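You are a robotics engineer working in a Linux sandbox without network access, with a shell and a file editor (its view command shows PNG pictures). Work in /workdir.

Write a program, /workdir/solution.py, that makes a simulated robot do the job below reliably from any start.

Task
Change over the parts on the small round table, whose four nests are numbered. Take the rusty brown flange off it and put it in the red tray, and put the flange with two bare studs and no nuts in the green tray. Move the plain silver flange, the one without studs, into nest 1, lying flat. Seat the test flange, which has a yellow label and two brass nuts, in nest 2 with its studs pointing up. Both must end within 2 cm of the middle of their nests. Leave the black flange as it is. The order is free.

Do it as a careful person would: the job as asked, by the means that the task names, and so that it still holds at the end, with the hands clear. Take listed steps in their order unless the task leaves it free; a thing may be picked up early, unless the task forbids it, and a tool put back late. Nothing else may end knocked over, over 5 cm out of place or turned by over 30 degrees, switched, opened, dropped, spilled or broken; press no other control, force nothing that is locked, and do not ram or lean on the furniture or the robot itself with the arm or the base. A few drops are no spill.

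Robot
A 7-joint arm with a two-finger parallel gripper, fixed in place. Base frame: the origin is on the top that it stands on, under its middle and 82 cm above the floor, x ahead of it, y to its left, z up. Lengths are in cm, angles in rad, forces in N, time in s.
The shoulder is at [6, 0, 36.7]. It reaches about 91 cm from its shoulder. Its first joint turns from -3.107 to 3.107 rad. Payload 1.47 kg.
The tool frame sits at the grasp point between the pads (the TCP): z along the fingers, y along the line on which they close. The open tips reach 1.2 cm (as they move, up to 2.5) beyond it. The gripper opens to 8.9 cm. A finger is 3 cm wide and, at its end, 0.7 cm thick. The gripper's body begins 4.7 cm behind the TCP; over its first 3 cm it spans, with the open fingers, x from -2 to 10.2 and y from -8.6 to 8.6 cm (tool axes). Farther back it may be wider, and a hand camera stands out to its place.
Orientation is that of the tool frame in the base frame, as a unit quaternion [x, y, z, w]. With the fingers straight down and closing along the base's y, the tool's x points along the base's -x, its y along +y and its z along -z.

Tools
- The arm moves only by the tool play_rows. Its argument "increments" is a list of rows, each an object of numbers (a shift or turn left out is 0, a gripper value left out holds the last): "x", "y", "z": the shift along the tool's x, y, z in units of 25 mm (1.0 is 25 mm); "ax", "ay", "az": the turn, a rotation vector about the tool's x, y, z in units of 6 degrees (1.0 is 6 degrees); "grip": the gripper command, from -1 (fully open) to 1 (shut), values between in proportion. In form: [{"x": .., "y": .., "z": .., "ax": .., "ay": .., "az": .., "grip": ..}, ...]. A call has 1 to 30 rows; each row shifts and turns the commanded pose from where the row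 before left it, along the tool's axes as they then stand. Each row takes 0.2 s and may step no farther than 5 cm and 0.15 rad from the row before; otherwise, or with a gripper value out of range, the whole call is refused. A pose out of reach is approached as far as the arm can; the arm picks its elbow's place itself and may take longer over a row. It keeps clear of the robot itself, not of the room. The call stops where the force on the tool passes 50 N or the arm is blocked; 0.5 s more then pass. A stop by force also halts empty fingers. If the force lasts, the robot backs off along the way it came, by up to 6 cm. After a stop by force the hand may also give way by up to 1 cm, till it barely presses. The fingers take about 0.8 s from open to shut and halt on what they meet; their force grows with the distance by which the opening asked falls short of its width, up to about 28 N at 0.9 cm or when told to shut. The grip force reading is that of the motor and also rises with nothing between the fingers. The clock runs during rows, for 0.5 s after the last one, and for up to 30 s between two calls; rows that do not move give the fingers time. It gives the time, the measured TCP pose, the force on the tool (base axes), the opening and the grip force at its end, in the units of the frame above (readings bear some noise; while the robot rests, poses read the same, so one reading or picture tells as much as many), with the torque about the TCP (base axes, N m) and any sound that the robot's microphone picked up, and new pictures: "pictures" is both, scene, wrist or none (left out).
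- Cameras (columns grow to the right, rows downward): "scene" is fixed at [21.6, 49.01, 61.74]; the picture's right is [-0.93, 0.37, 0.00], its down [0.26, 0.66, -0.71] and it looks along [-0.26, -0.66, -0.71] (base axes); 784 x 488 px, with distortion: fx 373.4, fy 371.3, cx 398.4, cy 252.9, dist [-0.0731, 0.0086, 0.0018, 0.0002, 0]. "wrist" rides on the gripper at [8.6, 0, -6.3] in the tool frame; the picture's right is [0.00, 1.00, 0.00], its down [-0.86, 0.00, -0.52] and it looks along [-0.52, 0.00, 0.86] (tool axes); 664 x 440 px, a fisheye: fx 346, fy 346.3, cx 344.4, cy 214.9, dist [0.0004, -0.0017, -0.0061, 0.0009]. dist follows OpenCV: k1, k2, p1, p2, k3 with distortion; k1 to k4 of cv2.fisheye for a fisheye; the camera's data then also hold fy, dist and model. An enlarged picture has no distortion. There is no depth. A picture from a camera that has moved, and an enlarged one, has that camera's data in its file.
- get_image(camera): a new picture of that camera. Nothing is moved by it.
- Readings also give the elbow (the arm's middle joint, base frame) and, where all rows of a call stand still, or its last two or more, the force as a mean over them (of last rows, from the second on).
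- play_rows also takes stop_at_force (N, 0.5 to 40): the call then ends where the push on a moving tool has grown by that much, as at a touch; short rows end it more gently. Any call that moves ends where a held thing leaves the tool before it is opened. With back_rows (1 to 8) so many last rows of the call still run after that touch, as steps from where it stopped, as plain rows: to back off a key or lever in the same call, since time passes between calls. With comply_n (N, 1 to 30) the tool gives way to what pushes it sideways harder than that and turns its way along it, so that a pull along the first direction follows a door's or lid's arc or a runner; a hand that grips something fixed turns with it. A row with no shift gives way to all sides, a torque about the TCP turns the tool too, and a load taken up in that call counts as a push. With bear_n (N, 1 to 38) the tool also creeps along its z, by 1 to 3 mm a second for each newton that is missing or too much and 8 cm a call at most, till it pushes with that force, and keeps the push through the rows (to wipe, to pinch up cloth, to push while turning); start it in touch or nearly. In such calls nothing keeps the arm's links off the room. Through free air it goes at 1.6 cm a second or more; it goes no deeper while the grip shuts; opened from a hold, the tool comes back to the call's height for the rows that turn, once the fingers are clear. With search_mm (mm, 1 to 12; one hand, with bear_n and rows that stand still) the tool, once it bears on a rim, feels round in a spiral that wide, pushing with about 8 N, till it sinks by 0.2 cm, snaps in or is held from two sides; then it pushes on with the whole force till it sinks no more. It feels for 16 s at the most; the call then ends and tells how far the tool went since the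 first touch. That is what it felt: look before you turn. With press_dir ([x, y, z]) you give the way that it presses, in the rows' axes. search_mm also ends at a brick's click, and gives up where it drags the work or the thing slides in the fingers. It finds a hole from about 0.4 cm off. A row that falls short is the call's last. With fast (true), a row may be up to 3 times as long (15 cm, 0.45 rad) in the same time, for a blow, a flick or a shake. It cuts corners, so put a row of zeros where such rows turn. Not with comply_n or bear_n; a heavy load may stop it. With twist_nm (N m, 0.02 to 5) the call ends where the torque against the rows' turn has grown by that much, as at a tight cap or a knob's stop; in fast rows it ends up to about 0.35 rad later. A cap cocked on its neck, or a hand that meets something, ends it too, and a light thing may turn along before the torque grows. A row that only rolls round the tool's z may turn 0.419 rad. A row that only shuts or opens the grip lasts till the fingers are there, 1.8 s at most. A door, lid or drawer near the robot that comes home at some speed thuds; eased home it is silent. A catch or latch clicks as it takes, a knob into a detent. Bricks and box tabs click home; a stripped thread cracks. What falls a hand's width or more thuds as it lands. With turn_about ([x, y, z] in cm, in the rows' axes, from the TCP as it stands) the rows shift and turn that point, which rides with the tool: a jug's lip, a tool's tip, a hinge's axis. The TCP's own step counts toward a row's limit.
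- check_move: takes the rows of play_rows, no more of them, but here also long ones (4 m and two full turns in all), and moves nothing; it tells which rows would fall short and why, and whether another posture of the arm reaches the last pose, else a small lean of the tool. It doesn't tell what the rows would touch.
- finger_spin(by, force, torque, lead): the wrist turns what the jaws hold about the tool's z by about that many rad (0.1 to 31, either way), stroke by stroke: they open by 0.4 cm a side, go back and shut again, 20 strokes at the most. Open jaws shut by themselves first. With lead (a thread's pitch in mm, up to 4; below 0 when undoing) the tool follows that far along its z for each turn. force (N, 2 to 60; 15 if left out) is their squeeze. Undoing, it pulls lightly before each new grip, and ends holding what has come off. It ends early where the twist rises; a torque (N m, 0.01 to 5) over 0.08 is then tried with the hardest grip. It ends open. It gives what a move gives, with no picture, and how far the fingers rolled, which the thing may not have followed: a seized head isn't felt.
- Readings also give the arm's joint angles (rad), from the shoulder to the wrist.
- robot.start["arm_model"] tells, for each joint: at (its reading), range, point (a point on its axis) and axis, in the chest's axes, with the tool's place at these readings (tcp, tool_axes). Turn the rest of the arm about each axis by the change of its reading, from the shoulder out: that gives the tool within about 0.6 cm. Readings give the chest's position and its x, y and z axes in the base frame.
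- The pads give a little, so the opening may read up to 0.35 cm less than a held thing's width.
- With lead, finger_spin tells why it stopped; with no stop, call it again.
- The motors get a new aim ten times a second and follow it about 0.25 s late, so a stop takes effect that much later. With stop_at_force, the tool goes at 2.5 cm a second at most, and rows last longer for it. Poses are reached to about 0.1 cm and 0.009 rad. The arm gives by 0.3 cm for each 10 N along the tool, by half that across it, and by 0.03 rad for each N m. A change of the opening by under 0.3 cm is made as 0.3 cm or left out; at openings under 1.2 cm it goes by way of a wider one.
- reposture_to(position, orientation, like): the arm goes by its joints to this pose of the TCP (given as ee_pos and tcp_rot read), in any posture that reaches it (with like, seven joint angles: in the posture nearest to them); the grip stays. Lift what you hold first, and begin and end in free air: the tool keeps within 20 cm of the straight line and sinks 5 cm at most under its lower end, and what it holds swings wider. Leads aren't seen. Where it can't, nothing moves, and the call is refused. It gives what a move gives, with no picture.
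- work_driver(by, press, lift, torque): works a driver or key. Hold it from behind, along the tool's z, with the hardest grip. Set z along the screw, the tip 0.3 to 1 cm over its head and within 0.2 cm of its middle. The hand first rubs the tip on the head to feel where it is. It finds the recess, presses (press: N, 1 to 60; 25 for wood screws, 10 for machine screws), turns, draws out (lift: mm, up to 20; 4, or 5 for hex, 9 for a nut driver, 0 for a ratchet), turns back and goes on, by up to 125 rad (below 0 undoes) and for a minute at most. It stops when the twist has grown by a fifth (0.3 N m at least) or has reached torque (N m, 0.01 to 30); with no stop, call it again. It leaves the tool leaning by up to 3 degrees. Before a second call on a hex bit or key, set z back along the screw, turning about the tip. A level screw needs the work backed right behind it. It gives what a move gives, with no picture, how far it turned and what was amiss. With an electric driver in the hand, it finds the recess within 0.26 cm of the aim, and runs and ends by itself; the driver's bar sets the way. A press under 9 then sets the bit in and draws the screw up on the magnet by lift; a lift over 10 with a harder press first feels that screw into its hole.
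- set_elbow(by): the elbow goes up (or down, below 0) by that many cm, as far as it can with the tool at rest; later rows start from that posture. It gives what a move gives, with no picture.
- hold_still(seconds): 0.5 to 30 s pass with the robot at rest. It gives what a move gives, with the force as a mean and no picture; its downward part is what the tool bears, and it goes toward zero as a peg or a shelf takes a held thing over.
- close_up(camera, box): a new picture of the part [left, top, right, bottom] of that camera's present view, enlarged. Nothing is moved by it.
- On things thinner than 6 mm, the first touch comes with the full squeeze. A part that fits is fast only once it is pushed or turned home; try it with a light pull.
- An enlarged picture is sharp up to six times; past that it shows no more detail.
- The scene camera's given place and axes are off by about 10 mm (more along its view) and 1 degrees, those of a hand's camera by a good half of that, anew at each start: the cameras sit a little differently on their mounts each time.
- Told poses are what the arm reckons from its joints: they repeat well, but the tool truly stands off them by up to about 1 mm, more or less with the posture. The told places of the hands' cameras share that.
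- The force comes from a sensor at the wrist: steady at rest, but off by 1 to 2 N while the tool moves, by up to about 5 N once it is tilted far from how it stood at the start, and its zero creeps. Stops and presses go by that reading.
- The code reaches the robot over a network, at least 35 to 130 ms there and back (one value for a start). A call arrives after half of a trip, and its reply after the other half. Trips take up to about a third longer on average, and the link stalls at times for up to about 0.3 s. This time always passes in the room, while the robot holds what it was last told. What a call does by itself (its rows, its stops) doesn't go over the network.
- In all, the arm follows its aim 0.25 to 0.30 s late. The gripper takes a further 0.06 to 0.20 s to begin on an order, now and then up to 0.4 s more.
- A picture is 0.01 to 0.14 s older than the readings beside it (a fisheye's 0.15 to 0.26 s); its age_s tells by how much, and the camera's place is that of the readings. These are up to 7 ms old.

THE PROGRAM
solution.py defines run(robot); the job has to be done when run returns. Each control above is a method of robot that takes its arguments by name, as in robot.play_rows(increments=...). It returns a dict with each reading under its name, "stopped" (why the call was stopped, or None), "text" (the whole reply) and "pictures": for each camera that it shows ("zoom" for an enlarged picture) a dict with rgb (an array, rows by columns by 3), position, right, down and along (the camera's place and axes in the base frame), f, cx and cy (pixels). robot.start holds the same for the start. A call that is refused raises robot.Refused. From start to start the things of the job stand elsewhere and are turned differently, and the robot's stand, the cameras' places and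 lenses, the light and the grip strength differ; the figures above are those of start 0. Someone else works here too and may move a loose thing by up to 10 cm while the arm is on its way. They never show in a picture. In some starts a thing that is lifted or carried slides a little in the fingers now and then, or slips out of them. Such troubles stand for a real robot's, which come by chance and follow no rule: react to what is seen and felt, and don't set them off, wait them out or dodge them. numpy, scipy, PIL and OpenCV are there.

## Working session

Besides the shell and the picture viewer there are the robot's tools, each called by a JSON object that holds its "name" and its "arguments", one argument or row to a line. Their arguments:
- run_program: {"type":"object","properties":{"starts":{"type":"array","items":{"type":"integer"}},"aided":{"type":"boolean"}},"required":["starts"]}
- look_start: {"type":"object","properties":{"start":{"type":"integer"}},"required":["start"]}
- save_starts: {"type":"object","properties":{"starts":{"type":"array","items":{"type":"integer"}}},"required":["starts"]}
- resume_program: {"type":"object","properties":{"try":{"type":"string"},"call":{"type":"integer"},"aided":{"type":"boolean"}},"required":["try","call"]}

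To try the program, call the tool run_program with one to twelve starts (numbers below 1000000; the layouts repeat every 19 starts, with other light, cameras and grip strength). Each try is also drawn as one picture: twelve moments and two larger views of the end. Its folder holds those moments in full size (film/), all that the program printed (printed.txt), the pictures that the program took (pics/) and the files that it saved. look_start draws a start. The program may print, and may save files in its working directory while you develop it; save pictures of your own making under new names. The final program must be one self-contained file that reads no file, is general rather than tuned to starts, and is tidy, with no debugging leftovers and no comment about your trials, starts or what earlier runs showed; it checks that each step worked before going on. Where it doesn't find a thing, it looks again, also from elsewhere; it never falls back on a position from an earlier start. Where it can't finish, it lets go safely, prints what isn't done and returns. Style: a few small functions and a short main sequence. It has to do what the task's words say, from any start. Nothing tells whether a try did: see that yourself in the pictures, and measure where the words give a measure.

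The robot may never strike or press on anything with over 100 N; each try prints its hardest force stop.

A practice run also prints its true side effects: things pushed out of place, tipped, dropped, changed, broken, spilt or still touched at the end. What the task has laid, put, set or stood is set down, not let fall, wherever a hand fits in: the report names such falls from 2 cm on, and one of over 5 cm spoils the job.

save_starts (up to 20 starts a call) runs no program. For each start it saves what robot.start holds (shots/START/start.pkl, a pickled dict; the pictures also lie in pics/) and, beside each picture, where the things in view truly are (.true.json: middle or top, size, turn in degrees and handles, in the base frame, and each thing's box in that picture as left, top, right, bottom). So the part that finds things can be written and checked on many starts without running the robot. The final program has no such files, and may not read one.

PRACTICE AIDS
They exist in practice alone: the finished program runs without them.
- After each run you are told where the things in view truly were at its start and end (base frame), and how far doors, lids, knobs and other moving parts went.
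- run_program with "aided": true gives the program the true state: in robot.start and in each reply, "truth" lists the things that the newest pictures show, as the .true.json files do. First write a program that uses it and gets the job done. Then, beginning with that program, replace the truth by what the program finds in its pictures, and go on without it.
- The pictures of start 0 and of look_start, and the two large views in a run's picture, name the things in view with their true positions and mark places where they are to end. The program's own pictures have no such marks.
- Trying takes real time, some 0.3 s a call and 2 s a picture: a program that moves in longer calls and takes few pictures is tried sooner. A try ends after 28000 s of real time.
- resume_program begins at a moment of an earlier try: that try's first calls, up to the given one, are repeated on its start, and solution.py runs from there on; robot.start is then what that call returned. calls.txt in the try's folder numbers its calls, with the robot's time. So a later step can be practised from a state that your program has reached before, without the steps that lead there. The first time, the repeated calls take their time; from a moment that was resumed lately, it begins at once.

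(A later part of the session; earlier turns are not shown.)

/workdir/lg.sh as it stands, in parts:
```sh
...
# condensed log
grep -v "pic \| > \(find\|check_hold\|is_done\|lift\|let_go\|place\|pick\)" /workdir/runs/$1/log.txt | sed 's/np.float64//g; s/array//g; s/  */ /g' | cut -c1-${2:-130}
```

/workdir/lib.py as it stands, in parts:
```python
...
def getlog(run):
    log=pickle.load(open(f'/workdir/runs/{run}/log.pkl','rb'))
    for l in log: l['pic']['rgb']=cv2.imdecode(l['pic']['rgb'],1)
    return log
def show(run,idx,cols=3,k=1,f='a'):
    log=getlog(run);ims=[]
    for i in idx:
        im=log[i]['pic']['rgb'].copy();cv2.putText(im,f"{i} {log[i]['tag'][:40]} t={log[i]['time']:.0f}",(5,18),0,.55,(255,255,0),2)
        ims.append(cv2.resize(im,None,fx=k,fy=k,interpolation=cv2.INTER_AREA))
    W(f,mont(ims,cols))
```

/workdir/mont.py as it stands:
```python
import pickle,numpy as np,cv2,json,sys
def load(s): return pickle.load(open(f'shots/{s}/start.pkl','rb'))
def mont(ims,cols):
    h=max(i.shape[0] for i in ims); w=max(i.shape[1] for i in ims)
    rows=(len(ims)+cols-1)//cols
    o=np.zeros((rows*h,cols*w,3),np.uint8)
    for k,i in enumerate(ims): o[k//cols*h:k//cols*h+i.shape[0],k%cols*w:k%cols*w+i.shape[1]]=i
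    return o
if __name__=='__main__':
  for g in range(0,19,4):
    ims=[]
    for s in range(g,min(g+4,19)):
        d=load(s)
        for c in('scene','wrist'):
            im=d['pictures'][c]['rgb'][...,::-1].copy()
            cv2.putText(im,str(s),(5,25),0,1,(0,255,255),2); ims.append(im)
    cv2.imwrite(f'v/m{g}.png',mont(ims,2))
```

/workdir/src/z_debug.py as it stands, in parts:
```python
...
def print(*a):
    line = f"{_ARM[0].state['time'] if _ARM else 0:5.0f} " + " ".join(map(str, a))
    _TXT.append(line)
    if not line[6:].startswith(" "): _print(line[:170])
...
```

```bash
cd /workdir && head -48 runs/009_start6/log.txt | sed 's/np.float64//g; s/array//g; s/  */ /g; s/elbow.*J/J/' | cut -c1-150 | tail -34; python -c "
from lib import *
show('009_start6',[9,10,11,12,13,14],3,.75)
log=getlog('009_start6')
print([t for l in log[9:14] for t in l['truth'] if 'rusty' in t['name']][:1])
"
```

```text
 53 grasp cost 0.7 ((7.1), (0.7), ([28.7, 17.3, 8.7, 52.4, -0. , 0.1]))
 60 pic 7 pick<transfer [28.77, 17.33, 9.98, 89.84, 0.11] J [1.2, -0.0, -0.6, 2.9, -0.0, 0.2, -0.9]
 63 > lift ['rusty flange']
 66 > place ['rusty flange']
 66 > check_hold []
 66 pic 8 check_hold<target<lower<place [28.67, 17.28, 10.13, 89.68, 0.36] J [1.2, -0.0, -0.6, 2.9, -0.0, 0.2, -0.9]
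 66 check_hold ([0.01, 0.02, 1.95, -0.22, 0.51], 7.09, [0.3, -0.3, -1.7])
 71 test drop of rusty flange at [35.5 -0.3 13.7]
 71 Trouble: test drop
 71 > let_go []
 78 > find ['red tray']
 83 pic 9 find<inspect_goal<transfer [4.85, -43.2, 31.73, -91.46, 0.47] J [-0.8, -0.2, -0.8, 2.2, -0.1, 1.1, 0.1]
 83 find [5.18, -34.27, 0.0, 75.37, 0.0]
 83 > find ['rusty flange']
 89 pic 10 find<transfer [36.09, -1.62, 22.1, -63.76, 0.32] J [-0.1, -0.4, 0.1, 2.8, 0.0, 0.8, 1.0]
 94 pic 11 find<transfer [36.16, 0.97, 22.38, 62.67, 0.11] J [0.3, -0.4, -0.3, 2.8, -0.2, 0.8, -0.9]
 109 pic 12 find<transfer [33.58, 3.2, 27.83, 119.84, 0.11] J [0.5, -0.7, -0.4, 2.7, -0.3, 1.1, -1.8]
 114 pic 13 find<transfer [39.41, -0.3, 27.86, -0.57, 0.26] J [0.1, -0.4, -0.1, 2.6, -0.0, 1.0, 0.0]
 118 pic 14 find<transfer [33.47, -3.72, 27.88, -121.02, 0.26] J [-0.4, -0.7, 0.2, 2.7, 0.2, 1.0, 1.8]
 149 pic 15 find<transfer [50.34, 19.28, 29.85, 139.76, 0.16] J [0.3, 0.1, 0.1, 2.0, -0.0, 1.0, -2.0]
 154 pic 16 find<transfer [57.17, 18.04, 29.8, 19.45, 0.41] J [0.4, 0.3, -0.1, 1.8, 0.0, 1.1, -0.0]
 159 pic 17 find<transfer [52.66, 12.82, 29.85, -101.03, 0.23] J [0.5, 0.1, -0.2, 2.0, 0.0, 1.0, 2.0]
 190 pic 18 find<transfer [66.27, 34.56, 27.83, 147.24, 5.03] J [0.3, 0.8, 0.4, 1.0, -0.3, 1.2, -1.9]
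 195 pic 19 find<transfer [71.58, 33.32, 28.41, 27.17, 10.05] J [0.5, 0.9, 0.0, 0.8, -0.0, 1.2, 0.0]
 200 pic 20 find<transfer [69.41, 28.3, 27.76, -93.39, 5.11] J [0.6, 0.8, -0.3, 1.0, 0.2, 1.2, 1.9]
 227 pic 21 find<transfer [54.22, 0.03, 34.71, -0.34, 0.26] J [0.3, 0.0, -0.3, 2.0, 0.0, 1.2, 0.0]
 241 pic 22 find<transfer [55.22, 16.67, 21.95, -42.71, 0.26] J [0.5, 0.3, -0.2, 2.0, 0.1, 0.9, 1.0]
 246 pic 23 find<transfer [54.34, 19.14, 22.0, 82.94, 0.11] J [0.3, 0.3, 0.1, 2.0, -0.1, 0.9, -1.0]
 246 find [53.71, 18.04, 4.8, 85.83, 31.52]
 246 > pick ['rusty flange']
 246 grasp cost 31.5 ((3.7), (3.8), ([ 55.2, 20.8, 7. , -48.6, 0. , -13.8]))
 269 felt short 2.08 [54.88, 20.05, 10.32] [-0.2, 0.4, 0.1]
 269 pic 24 pick<transfer [54.88, 20.05, 10.32, -25.7, 13.74] J [0.4, 0.5, -0.0, 2.1, 0.5, 0.4, 0.4]
 269 Trouble: the hand touched something on its way down
[{'name': 'rusty flange', 'centre': [36.5, -1.8, 0.6], 'size': [11.8, 7.1, 0.6], 'yaw': 100.0, 'tilt': 177, 'foot_top_z': [0.0, 1.2]}]
```

View /workdir/v/a.png

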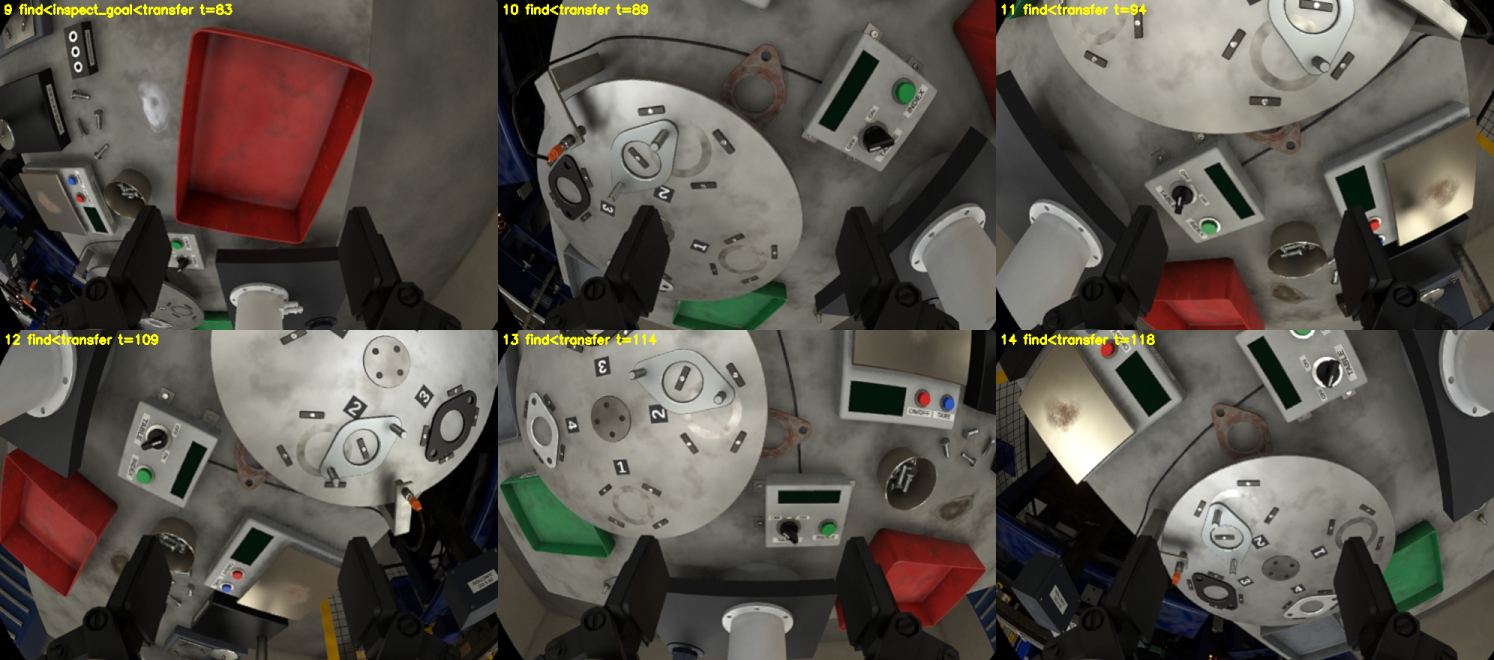

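```bash
cd /workdir; ls; ls src runs; wc -l src/*; cat build.sh; cat src/a_geo.py src/b_see.py
```

```text
__pycache__
aided.py
aided_full.py
allt.pkl
base.py
build.sh
dev.py
ed.py
lg.sh
lib.py
mont.py
mot.py
mount0.npy
pics
plans.py
plot.py
runs
shots
solution.py
src
src_v1
start0
t1.py
t10.py
t11.py
t12.py
t13.py
t14.py
t2.py
t3.py
t4.py
t5.py
t6.py
t7.py
t8.py
t9.py
tri.py
v
vis.py
runs:
003_start0
004_start0
005_start35
006_start0
006_start10
006_start3
006_start7
007_start0
007_start7
008_start10
008_start3
009_start1
009_start10
009_start3
009_start6

src:
a_geo.py
b_see.py
c_table.py
d_things.py
e_scene.py
f_plan.py
g_arm.py
h_job.py
z_debug.py
zz_opts.py
  208 src/a_geo.py
  100 src/b_see.py
   38 src/c_table.py
   92 src/d_things.py
   69 src/e_scene.py
  184 src/f_plan.py
   60 src/g_arm.py
  219 src/h_job.py
   76 src/z_debug.py
    1 src/zz_opts.py
 1047 total
#!/bin/bash
cd /workdir
if [ "$1" = final ]; then cat src/[a-y]_*.py | grep -v '# DEV$' > solution.py; else cat src/*.py > solution.py; fi
python -m py_compile solution.py && wc -l solution.py
"""Changes over the flanges on the round table. Lengths are in cm, angles in rad, poses are 4x4 matrices."""
import contextlib
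import itertools

import cv2
import numpy as np
from numpy.linalg import inv, norm
from scipy.optimize import least_squares
from scipy.spatial import KDTree
from scipy.spatial.transform import Rotation

JOBS = {"rusty flange": "red tray", "bare-studded flange": "green tray", "plain flange": "nest 1", "test flange": "nest 2"}
NESTS = {"nest 1": 1, "nest 2": 2}
TRAYS = {"red tray": (30.0, 22.0, 9.0), "green tray": (26.0, 19.0, 4.0)}
STUDDED = ("bare-studded flange", "test flange")

# The parts. A flange's origin is the middle of its underside, with x along it; the table's x points to nest 1.
TABLE_Z, TABLE_R, NEST_R, TAG_R, TAG_SIZE, HUB_R, HUB_HEIGHT = 6.8, 19.0, 12.8, 6.6, 2.2, 3.0, 0.3
BLOCK_AT, BLOCK_SIZE, BLOCK_HEIGHT, TRAY_FLOOR = (3.77, 2.84), (2.8, 0.7), 0.4, 0.4
THICK, BODY_R, BORE_R, END_R, STUD_X, STUD_R, STUD_TOP = 0.6, 3.55, 2.28, 1.3, 4.6, 0.4, 3.4
FLANK = np.arcsin((BODY_R - END_R) / STUD_X)
# Boxes are x, y, length, width and top. These stand in the table's frame, their tops counted from the bench.
BENCH, GREY_TRAY, CUP, CUP_R = (15, 0, 64, 92, 0), (-8.5, -36.5, 19, 26, 4), (10.5, 40.5, 5), 4.5
CONTROL_BOX = [(16.7, 25, 11.6, 12.2, 4.1), (18.4, 22.3, 3.8, 3.8, 6), (18.4, 28.4, 2.6, 2.6, 5.2)]
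SCALE = [(-9.2, 37.5, 22.5, 19, 3.7), (-12.7, 37.5, 15, 18.5, 4.9), (-2, 42, 2.4, 7, 4.7)]
EQUIPMENT = [*CONTROL_BOX, *SCALE, (-13, 83, 22, 64, 35)]

# The robot. A finger widens in steps: half its width, its thickness and how far behind the tip that begins.
SHOULDER, UPPER_ARM, FOREARM, WRIST_OFFSET, TOOL_LENGTH = np.array([6.0, 0.0, 36.7]), 29.77, 35.12, 7.6, 24.7
BASE_PLATE, POLE, CAMERA = (0, 4.25, 27, 33.5, 10), (-10.2, 16.9, 70), np.array([8.6, 0, -6.3])
PAD, SLACK, SQUEEZE = 1.5, 1.1, 1.3
FINGER = [(PAD, 0.75, 0), (PAD, 1.3, 0.8), (2, 2.7, 4), (2.6, 4.4, 5.7)]
PALM = [[-2.6, 2.6, -5.5, 5.5, -4.7], [0, 10.8, -1.9, 1.9, -5], [-4, 4, -6.5, 6.5, -7.7], [-6.7, 0, -1.9, 1.9, -7.6],
        [-5, 5, -6.5, 6.5, -13]]


class Trouble(Exception):
    """A step did not work out."""


class DeadEnd(Trouble):
    """A step that is not worth trying again at once."""


# ---------------------------------------------------------------- geometry

def frame(position=(0, 0, 0), rotvec=(0, 0, 0)):
    pose = np.eye(4)
    pose[:3, :3], pose[:3, 3] = Rotation.from_rotvec(rotvec).as_matrix(), position
    return pose


def flat(x=0, y=0, z=0, yaw=0):
    return frame((x, y, z), (0, 0, yaw))


def yaws(span, step):
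    return np.array([flat(yaw=yaw) for yaw in np.radians(np.arange(0, span, step))])


def apply(pose, points):
    return np.asarray(points) @ np.swapaxes(pose[..., :3, :3], -1, -2) + pose[..., None, :3, 3]


def wrap(angle):
    return (angle + np.pi) % (2 * np.pi) - np.pi


def heading(pose):
    return np.arctan2(pose[..., 1, 0], pose[..., 0, 0])


def bearing(pose):
    return np.arctan2(pose[..., 1, 3] - SHOULDER[1], pose[..., 0, 3] - SHOULDER[0])


def slant(pose):
    return np.arccos(np.clip(abs(pose[..., 2, 2]), 0, 1))


def unit(vector):
    return vector / (norm(vector, axis=-1, keepdims=True) + 1e-9)


def raised(pose, height):
    return flat(z=height) @ pose


def apart(a, b):
    return norm(a[:3, 3] - b[:3, 3])


def grid(length, width, step):
    x, y = np.meshgrid(*[np.linspace(-size / 2, size / 2, round(size / step) + 1) for size in (length, width)])
    return np.stack([x, y, 0 * x], -1)


def slab(x, y, length, width, top, step=1.5):
    return grid(length, width, step).reshape(-1, 3) + [x, y, top]


def loop(corners, step):
    """A closed polygon as short segments, an array of shape (n, 2, 3)."""
    corners = np.vstack([corners, corners[:1]])
    way = np.r_[0, np.cumsum(norm(np.diff(corners, axis=0), axis=1))]
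    count = round(way[-1] / step)
    at = (np.arange(count)[:, None] + [0.5, 0.55]) * way[-1] / count
    return np.stack([np.interp(at, way, corners[:, i]) for i in range(3)], -1)


def circle(radius, centre=(0, 0, 0), step=0.3):
    angles = np.radians(np.arange(360))
    return loop(radius * np.c_[np.cos(angles), np.sin(angles), 0 * angles] + centre, step)


def rectangle(length, width, step=0.3):
    return loop(np.array([[1, 1, 0], [-1, 1, 0], [-1, -1, 0], [1, -1, 0]]) * [length / 2, width / 2, 0], step)


def wall(outline, centre):
    """Points on an upright wall, whose top is the outline round centre."""
    return np.vstack([outline[:, 0] + centre - depth * UP for depth in np.arange(0, centre[2], 2)])


def hull(*outlines):
    points = np.vstack(outlines)[:, 0]
    return loop(points[cv2.convexHull(points[:, :2].astype("f4"), returnPoints=False)[:, 0]], 0.3)


def nest(number):
    return flat(yaw=(number - 1) * np.pi / 2) @ flat(NEST_R, yaw=np.pi / 2)


def tag(number):
    return nest(number) @ flat(y=NEST_R - TAG_R)


UP, DOWN = np.array([0.0, 0.0, 1.0]), frame(rotvec=(np.pi, 0, 0))
TURNS = yaws(360, 30)
APPROACHES = np.array([flip @ frame(rotvec=(0, tilt, 0)) @ flat(aside) for flip in yaws(360, 180)
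                       for tilt in np.radians([0, 8, -8, 16, -16, 23, -23, 30, -30, 38, -38, 46, -46])
                       for aside in (0, 0.5, -0.5, 1, -1, 1.35, -1.35)])
STUDS = np.array([[-STUD_X, 0, 0], [STUD_X, 0, 0]])
OUTLINE = hull(circle(BODY_R, step=0.05), *[circle(END_R, stud, 0.05) for stud in STUDS])
FLANGE = np.vstack([OUTLINE, circle(BORE_R)[:, ::-1]])
HOLES = np.vstack([circle(0.55, stud + THICK * UP, 0.15) for stud in STUDS])
STUD_TOPS = np.vstack([circle(STUD_R, stud + STUD_TOP * UP, 0.15) for stud in STUDS])
RINGS = np.vstack([circle(TABLE_R, step=0.6), circle(HUB_R, HUB_HEIGHT * UP)])
TAGS = np.vstack([apply(tag(n), rectangle(TAG_SIZE, TAG_SIZE, 0.275)) for n in (1, 2, 3, 4)])
BLOCKS = np.vstack([apply(nest(n) @ flat(i * BLOCK_AT[0], j * BLOCK_AT[1], 0, -i * j * FLANK), rectangle(*BLOCK_SIZE, 0.35))
                    for n in (1, 2, 3, 4) for i in (-1, 1) for j in (-1, 1)])
PLATE = np.vstack([FLANGE[:, 0], FLANGE[:, 0] + THICK * UP])
SHANKS = np.vstack([circle(STUD_R, stud + z * UP, 0.4)[:, 0] for stud in STUDS for z in (1, 1.8, 2.6, STUD_TOP)])
BULK = np.vstack([OUTLINE[::5, 0], STUDS + STUD_TOP * UP])
SENSOR = apply(flat(z=TABLE_Z, yaw=0.75 * np.pi),
               np.vstack([slab(18.4, 0, 8.6, 2.4, 2.9, 0.8), slab(15.3, 0, 1.4, 1.4, 6.9, 0.7), slab(19.6, 0, 7.2, 0.8, 8.4, 0.8)]))
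FIXTURES = np.vstack([SENSOR, *[circle(r, TABLE_Z * UP, 1)[:, 0] for r in (TABLE_R, 17, 14, 11, 8, 5)],
                      circle(TABLE_R, (TABLE_Z - 1.3) * UP, 1)[:, 0], circle(HUB_R, (TABLE_Z + HUB_HEIGHT) * UP, 1)[:, 0],
                      BLOCKS[:, 0] + (TABLE_Z + BLOCK_HEIGHT) * UP, wall(circle(CUP_R, step=0.8), CUP),
                      wall(rectangle(*GREY_TRAY[2:4], 0.8), [*GREY_TRAY[:2], GREY_TRAY[4]]),
                      *[slab(*box, 1.3 if box[2] < 12 else 2.5) for box in EQUIPMENT]]) - TABLE_Z * UP


def body(name):
    return np.vstack([PLATE, SHANKS]) if name in STUDDED else PLATE


def tip(opening):
    """How far the fingertips reach beyond the TCP."""
    return np.sqrt(5.5 ** 2 - (opening / 2 - 0.9) ** 2) - 2.95


def hand(width=2 * BODY_R, hold=None):
    """The hand round something of this width and the flange in it, as boxes in the tool frame: x range, y range, z reach."""
    fingers = [[-half, half, *sorted([side * width / 2, side * ((width + SLACK) / 2 + thickness)]), tip(width) - back]
               for side in (-1, 1) for half, thickness, back in FINGER]
    load = [] if hold is None else [[x - 0.5, x + 0.5, y - 0.5, y + 0.5, z] for x, y, z in apply(hold, BULK)]
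    return np.array(fingers + PALM + load)


# ---------------------------------------------------------------- the edges that a part shows to an eye

def facing(walls, eye):
    return np.cross(walls[:, 1] - walls[:, 0], eye - walls[:, 0])[:, 2] < 0


def silhouette(walls, height, eye):
    return walls + ~facing(walls, eye)[:, None, None] * height * UP


def table_edges(eye):
    return np.vstack([RINGS, TAGS, silhouette(BLOCKS, BLOCK_HEIGHT, eye)])


def flange_edges(eye):
    near, far = (THICK, 0) if eye[2] > 0 else (0, THICK)
    return np.vstack([FLANGE + near * UP, FLANGE[facing(FLANGE, eye)] + far * UP])


def hole_edges(eye):
    """The far rims of the bolt holes, which studs would hide."""
    return HOLES[~facing(HOLES, eye)]


def stud_edges(eye):
    shank = (np.arange(1.5, 3.2, 0.15)[:, None, None] + [[0], [0.02]]) * UP
    across = STUD_R * unit(np.cross(eye - STUDS, UP))
    return np.vstack([STUD_TOPS, *[shank + foot for foot in (*STUDS + across, *STUDS - across)]])


# ---------------------------------------------------------------- laying models on pictures

def edge_tensor(rgb):
    """Per pixel, the products xx, xy and yy of the colour gradient; 1 is about the faintest edge that counts."""
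    smooth = cv2.GaussianBlur(np.sqrt(rgb.astype("f4") + 10), None, 0.7)
    x, y = (np.atleast_3d(cv2.Sobel(smooth, -1, *order)) for order in ((1, 0), (0, 1)))
    return np.dstack([(x * x).sum(-1), (x * y).sum(-1), (y * y).sum(-1)]) / 3


class View:
    """A picture with its camera; mount corrects the camera's told pose."""

    def __init__(self, picture, mount=np.eye(4)):
        self.picture, self.mount, self.rgb, self.tensor = picture, mount, picture["rgb"], edge_tensor(picture["rgb"])
        told = np.eye(4)
        told[:3] = np.transpose([picture[key] for key in ("right", "down", "along", "position")])
        self.pose = told @ mount

    def project(self, points):
        lens = self.picture
        x, y, z = np.moveaxis((points - self.pose[:3, 3]) @ self.pose[:3, :3], -1, 0)
        r = np.hypot(x, y) + 1e-9
        angle, k = np.arctan2(r, z), lens.get("dist", np.zeros(4))
        if lens.get("model") == "fisheye":
            bent = angle * np.polyval([*k[3::-1], 1], np.minimum(angle, 1.2) ** 2)
        else:
            bent = np.tan(np.minimum(angle, 1.1))
            bent = bent * np.polyval([k[1], k[0], 1], bent ** 2)
        return np.stack([lens["cx"] + lens["f"] * bent * x / r, lens["cy"] + lens.get("fy", lens["f"]) * bent * y / r], -1)

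    def sample(self, points):
        return cv2.remap(self.rgb, self.project(points).astype("f4"), None, cv2.INTER_LINEAR)

    def eye(self, pose):
        return (inv(pose) @ self.pose)[:3, 3]

    def edges_near(self, segments, reach):
        """For each segment: its pixel, its normal, the way along that to the edge beside it, and how sure that is."""
        pixels, ahead = np.moveaxis(self.project(segments), 1, 0)
        normals = unit(ahead - pixels)[:, ::-1] * [1, -1]
        steps = np.linspace(-3, 3, 25) * reach
        probes = pixels[:, None] + steps[:, None] * normals[:, None]
        xx, xy, yy = np.moveaxis(cv2.remap(self.tensor, probes.astype("f4"), None, cv2.INTER_CUBIC), -1, 0)
        across = xx * normals[:, :1] ** 2 + 2 * xy * normals[:, :1] * normals[:, 1:] + yy * normals[:, 1:] ** 2
        peaks = (across >= np.roll(across, 1, 1)) & (across >= np.roll(across, -1, 1))
        weights = peaks * np.clip(across / (abs(xx + yy) + 1), 0, 1) ** 3 * np.exp(-0.5 * (steps / reach) ** 2)
        return pixels, normals, weights @ steps / (weights.sum(1) + 1e-9), weights.max(1)

    def support(self, model, pose, reach=1.2):
        """The share of the model's edges that the picture shows at this pose."""
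        return self.edges_near(apply(pose, model(self.eye(pose))), reach)[3].mean()


def refine(views, model, start, spread, reaches=(4, 4, 3, 3, 2, 2, 1.5, 1.5, 1, 1)):
    """The pose, within about spread (shift, turn) of start, that lays the model on the pictures' edges."""
    def posed(x):
        return start @ frame(x[:3], x[3:])

    x, tiny = np.zeros(6), 1e-4
    for reach in reaches:
        pose, nudged = posed(x), np.array([posed(x + nudge) for nudge in tiny * np.eye(6)])
        rows, wanted = [np.diag(2 * reach / np.array(spread))], [-2 * reach * x / spread]
        for view in views:
            segments = model(view.eye(pose))
            pixels, normals, offsets, weights = view.edges_near(apply(pose, segments), reach)
            slopes = ((view.project(apply(nudged, segments[:, 0])) - pixels) * normals).sum(-1) / tiny
            rows.append((slopes * np.sqrt(weights)).T)
            wanted.append(offsets * np.sqrt(weights))
        x = x + np.linalg.lstsq(np.vstack(rows), np.concatenate(wanted), rcond=None)[0]
    return posed(x)


def edge_directions(view, points):
    """For a grid of points, how surely an edge runs there and which way, as the cosine and sine of twice its angle."""
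    pixels = cv2.resize(view.project(points).astype("f4"), None, fx=3, fy=3)
    xx, xy, yy = np.moveaxis(edge_tensor(cv2.remap(view.rgb, pixels, None, cv2.INTER_LINEAR)), -1, 0)
    inside = ((pixels > 3) & (pixels < np.array(view.rgb.shape[1::-1]) - 4)).all(-1)
    directions = np.dstack([yy - xx, -2 * xy]) * (inside / (xx + yy + 1))[..., None]
    return cv2.resize(cv2.GaussianBlur(directions, None, 1.2), points.shape[1::-1], interpolation=cv2.INTER_AREA)


def matches(view, segments, centre, size, turns, count=1, cell=0.3):
    """The poses within a square round centre, each one of the turns, at which an outline fits the picture best."""
    eye, shapes = view.pose[:3, 3] - centre, apply(turns[:, None], segments)
    shapes = (eye + (shapes - eye) * eye[2] / (eye[2] - shapes[..., 2:]))[..., :2]
    span = int(abs(shapes).max() / cell) + 2
    points = grid(*[2 * cell * (round(size / 2 / cell) + span)] * 2, cell) + centre
    directions, best, choice = edge_directions(view, points), -np.inf, 0
    for i, shape in enumerate(shapes):
        column, row = (np.round(shape[:, 0] / cell).astype(int) + span).T
        angle = 2 * np.arctan2(*(shape[:, 1] - shape[:, 0]).T[::-1])
        template = np.zeros((2 * span + 1, 2 * span + 1, 2), "f4")
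        np.add.at(template, (row, column), np.c_[np.cos(angle), np.sin(angle)])
        score = cv2.matchTemplate(directions, template, cv2.TM_CCORR)
        best, choice = np.maximum(score, best), np.where(score > best, i, choice)
    peaks = np.argwhere(best == cv2.dilate(best, np.ones((13, 13))))
    peaks = peaks[np.argsort(-best[tuple(peaks.T)])[:count]]
    return [frame(points[row + span, column + span]) @ turns[choice[row, column]] for row, column in peaks]
```

```bash
cd /workdir; cat src/c_table.py src/d_things.py src/e_scene.py
```

```text
# ---------------------------------------------------------------- finding the things

def table_in(view, near, size):
    """The table's pose, up to quarter turns, and the share of its edges that show."""
    middle = matches(view, RINGS, [*near[:2], TABLE_Z], size, yaws(1, 1))[0]
    pose = matches(view, table_edges(view.eye(middle)), middle[:3, 3], 3, yaws(90, 2))[0]
    pose = refine([view], table_edges, pose, [1, 1, 1, 0.03, 0.03, 0.05])
    return pose, view.support(table_edges, pose)


def calibrate(views, poses):
    """The error of the hand camera's mount and the table pose with which the table's poses in all views agree."""
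    first, marks = flat(*poses[0][:2, 3], TABLE_Z, heading(poses[0])), BLOCKS[::8, 0]

    def unpack(x):
        return frame(x[:3], x[3:6]), first @ flat(x[6], x[7], 0, x[8])

    def misfit(x):
        (mount, table), errors = unpack(x), [x[:6] * [1, 1, 1, 50, 50, 50]]
        for view, pose in zip(views, poses):
            quarter = flat(yaw=np.round((heading(table) - heading(pose)) / (np.pi / 2)) * np.pi / 2)
            shown = view.pose @ inv(view.pose @ mount) @ table
            errors.append((view.project(apply(shown, marks)) - view.project(apply(pose @ quarter, marks))).ravel())
        return np.concatenate(errors)

    return unpack(least_squares(misfit, np.zeros(9), x_scale="jac").x)


def legibility(views, table):
    """How well the tags read 1, 2, 3, 4 with the table at this pose."""
    total = 0
    for number, view in itertools.product((1, 2, 3, 4), views):
        glyph = cv2.putText(np.zeros((35, 31), "u1"), str(number), (1, 31), cv2.FONT_HERSHEY_SIMPLEX, 1.4, 255, 5)
        patch = view.sample(apply(table @ tag(number), grid(TAG_SIZE, TAG_SIZE, 0.05)[::-1]))[..., 1]
        total += max(cv2.matchTemplate(patch, cv2.GaussianBlur(glyph, None, 1.5), cv2.TM_CCOEFF_NORMED).max(), 0) ** 3
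    return total


def tray_in(view, name, white, near, size):
    """The pose of a tray, found by its colour, and how fully it shows."""
    length, width, height = TRAYS[name]
    r, g, b = np.moveaxis((cv2.GaussianBlur(view.rgb, None, 1) + 6.0) / white, -1, 0)
    mask = r > 1.6 * np.maximum(g, b) if name == "red tray" else g > 1.25 * np.maximum(r, b)
    view = View({**view.picture, "rgb": cv2.GaussianBlur(255 * mask.astype("u1"), None, 1.5)}, view.mount)
    bench, walls = grid(size, size, 1) + [*near[:2], height / 2], rectangle(length - 0.3, width - 0.3, 0.5)
    middle = bench.reshape(-1, 3)[cv2.blur(view.sample(bench), (21, 21), borderType=cv2.BORDER_CONSTANT).argmax()]

    def edges(eye):
        return silhouette(walls, height, eye)

    def score(pose):
        return view.support(edges, pose, 2.5) * view.sample(apply(pose, grid(length, width, 1))).mean() / 255

    rims = matches(view, walls, [*middle[:2], height], 20, yaws(180, 4), 5)
    best = max((refine([view], edges, raised(rim, -height), [2, 2, 1e-3, 1e-4, 1e-4, 0.1], (8, 6, 4, 3, 2)) for rim in rims), key=score)
    return best, score(best)


def flange_score(views, pose):
    """The share of a flange's edges that show at this pose, in the two best views."""
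    return np.mean(sorted(view.support(flange_edges, pose, 1.5) for view in views)[-2:])


def flange_near(views, start):
    """The pose of a flange that lies about at start."""
    leans = [(0, 0, 0), (0.1, 0, 0), (-0.1, 0, 0), (0, 0.07, 0), (0, -0.07, 0)]
    return max((refine(views, flange_edges, start @ frame(rotvec=lean), [1, 1, 0.15, 0.1, 0.1, 0.1]) for lean in leans),
               key=lambda pose: flange_score(views, pose))


def slanted_flanges(view, centre, size):
    """Poses at which the picture may show a flange that lies any way up, about at the height of centre."""
    eye = view.pose[:3, 3]
    towards = frame(rotvec=Rotation.align_vectors([eye - centre], [UP])[0].as_rotvec())
    turns = np.vstack([towards @ side @ frame(rotvec=(0, lean, 0)) @ inv(side) @ yaws(180, 8)
                       for lean, step in ((0, 180), (0.5, 30), (0.75, 20), (0.95, 15), (1.12, 12)) for side in yaws(180, step)])
    for top in matches(view, FLANGE, centre, size, turns, 3, 0.4):
        sight = unit(eye - top[:3, 3])
        turn = Rotation.align_vectors([sight], [eye - centre])[0] * Rotation.from_matrix(top[:3, :3])
        mirrored = Rotation.from_rotvec(np.pi * sight) * turn * Rotation.from_rotvec(np.pi * UP)
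        for rotation in (turn, mirrored):
            start = frame(top[:3, 3], rotation.as_rotvec()) @ flat(z=-THICK)
            yield refine([view], flange_edges, start, [2, 2, 2, 0.2, 0.2, 0.2], (6, 5, 4, 3, 3, 2, 2))


def looks_of(view, flange, white):
    """How yellow, how rusty and how dark a flange looks, and how much more like one with studs than one with holes."""
    def tints(points):
        return np.log((view.sample(apply(flange, points[None, :, 0] + THICK * UP))[0] + 8.0) / (white + 8)).T

    r, g, b = tints(np.vstack([circle(2.9, step=0.1), *[circle(0.9, stud, 0.1) for stud in STUDS]]))
    return (np.mean((g - b > 0.25) & (g - b > r - g)), np.percentile(r - g, 75), np.median(tints(circle(1.3))[1]) - np.median(g),
            view.support(stud_edges, flange, 2) - 0.5 * view.support(hole_edges, flange))


def name_of(views, flange, white):
    """Tells the flanges apart by their looks; None if in doubt."""
    views = sorted(views, key=lambda view: flange_score([view], flange))[-2:]
    yellow, rust, darkness, studs = np.mean([looks_of(view, flange, white) for view in views], 0)
    if yellow > 0.07:
        return "test flange"
    if rust > 0.125:
        return "rusty flange"
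    if studs > 0.25:
        return "bare-studded flange"
    if darkness > 0.5:
        return "black flange"
    return "plain flange" if studs < -0.1 and darkness < 0.2 else None


def likelihood(views, name, flange):
    """How likely a flange lies this way up: studs show where they face the camera, and do not go into the bench."""
    if name not in STUDDED:
        return flange[2, 2]
    shown = [view.support(stud_edges, flange, 2) - 0.22 for view in views if view.eye(flange)[2] > 0]
    return max(shown, default=0) - (apply(flange, SHANKS)[:, 2].min() < -1)


def held_flange(view, tool, hold):
    """The pose of the flange between the fingers, where it may have slid or swung round the line of the grip."""
    pads, best = tool @ frame((0, 0, hold[2, 3])), (None, 0)
    for swing, turn in itertools.product((0, 0.2, -0.2, 0.45, -0.45, 0.8, -0.8, 1.3, -1.3), (0, 0.2, -0.2)):
        start = pads @ frame(rotvec=(0, swing, 0)) @ inv(pads) @ tool @ hold @ flat(yaw=turn)
        pose = refine([view], flange_edges, start, [0.7, 0.3, 0.3, 0.05, 0.15, 0.15], (12, 8, 6, 4, 3, 2, 1.5, 1.5))
        best = max(best, (pose, view.support(flange_edges, pose, 2)), key=lambda fit: fit[1])
        if best[1] > 0.55:
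            break
    return best


class Scene:
    """What is known so far: the table's pose and colour, the poses of trays and flanges by name, and the mishaps."""

    def __init__(self):
        self.table, self.white, self.things = None, None, {}
        self.handled, self.fallen, self.failed_grasps = set(), set(), []

    def floor_at(self, point):
        """The height of the surface under this point."""
        boxes = [(flat(), BASE_PLATE), *[(self.table, box) for box in EQUIPMENT], (self.table, (*GREY_TRAY[:4], TRAY_FLOOR)),
                 *[(self.things[name], (0, 0, *TRAYS[name][:2], TRAY_FLOOR)) for name in TRAYS if name in self.things]]
        floors = [box[4] for base, box in boxes if (2 * abs(apply(inv(base), [point])[0, :2] - box[:2]) < box[2:4]).all()]
        floors += [0, TABLE_Z * (norm(point[:2] - self.table[:2, 3]) < TABLE_R)]
        return max(floor for floor in floors if floor < max(point[2], 0) + 0.6)

    def obstacles(self, above=-1, without=None):
        """Points on all that the hand must keep clear of."""
        parts = [slab(*BASE_PLATE), wall(rectangle(*BASE_PLATE[2:4], 1.5), [*BASE_PLATE[:2], 7.5])[:80],
                 circle(3, POLE, 1)[:, 0], circle(7, SHOULDER, 1.5)[:, 0]]
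        if self.table is not None:
            parts.append(apply(self.table, FIXTURES))
        for name, pose in self.things.items():
            if name in TRAYS:
                length, width, height = TRAYS[name]
                parts.append(apply(pose, wall(rectangle(length - 0.5, width - 0.5, 1), height * UP)))
            elif name != without:
                parts.append(apply(pose, body(name)[::2]))
        points = np.vstack(parts)
        return points[points[:, 2] > above]

    def note_flanges(self, views, near, size):
        """Notes the flanges that lie about level within a square round near, and gives their names."""
        starts = [raised(top, -THICK) for view in views for floor in (0, TABLE_Z)
                  for top in matches(view, FLANGE, [*near[:2], floor + 0.2 + THICK], size, yaws(180, 5), 6)
                  if abs(self.floor_at(top[:3, 3]) - floor) < 1 and view.support(flange_edges, raised(top, -THICK), 3) > 0.4]
        found = {}
        for pose in sorted((flange_near(views, start) for start in starts), key=lambda pose: -flange_score(views, pose)):
            if flange_score(views, pose) > 0.48 and slant(pose) < 0.2 and all(apart(pose, new) > 2 for new in found.values()):
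                found.setdefault(name_of(views, pose, self.white), pose)
        found.pop(None, None)
        self.things = {name: pose for name, pose in self.things.items()
                       if name in TRAYS or all(apart(pose, new) > 0.6 for new in found.values())} | found
        return list(found)

    def note_fallen(self, name, views, near, size):
        """Notes a flange that may lie any way up and on anything, as the one that is none of the others."""
        others = [pose for other, pose in self.things.items() if other not in (name, *TRAYS)]
        poses = [refine(views, flange_edges, start, [2, 2, 2, 0.2, 0.2, 0.2], (12, 8, 6, 4, 3, 2, 1.5, 1.5))
                 for view in views for z in (2, 5, 8, 11) for start in slanted_flanges(view, [*near[:2], z], size)
                 if flange_score([view], start) > 0.35]
        poses = [pose for pose in poses if flange_score(views, pose) > 0.4 and apply(pose, PLATE)[:, 2].min() > -0.7
                 and all(apart(pose, other) > 2 or abs(pose[:3, 2] @ other[:3, 2]) < 0.98 and flange_score(views, pose) > 0.55
                         for other in others)]
        if not poses:
            return False
        pose = max(poses, key=lambda pose: flange_score(views, pose))
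        self.things[name] = max(pose, pose @ flat(z=THICK) @ DOWN, key=lambda way_up: likelihood(views, name, way_up))
        return True

    def note(self, name, views, near, size):
        """Notes where the named thing shows in these views, and tells how well it does, from 0 to 1."""
        if name in TRAYS:
            pose, score = tray_in(views[0], name, self.white, near, size)
            if score > 0.08:
                self.things[name] = pose
            return score * (score > 0.08)
        return float(name in self.note_flanges(views, near, size) or name in self.handled and self.note_fallen(name, views, near, size))
```

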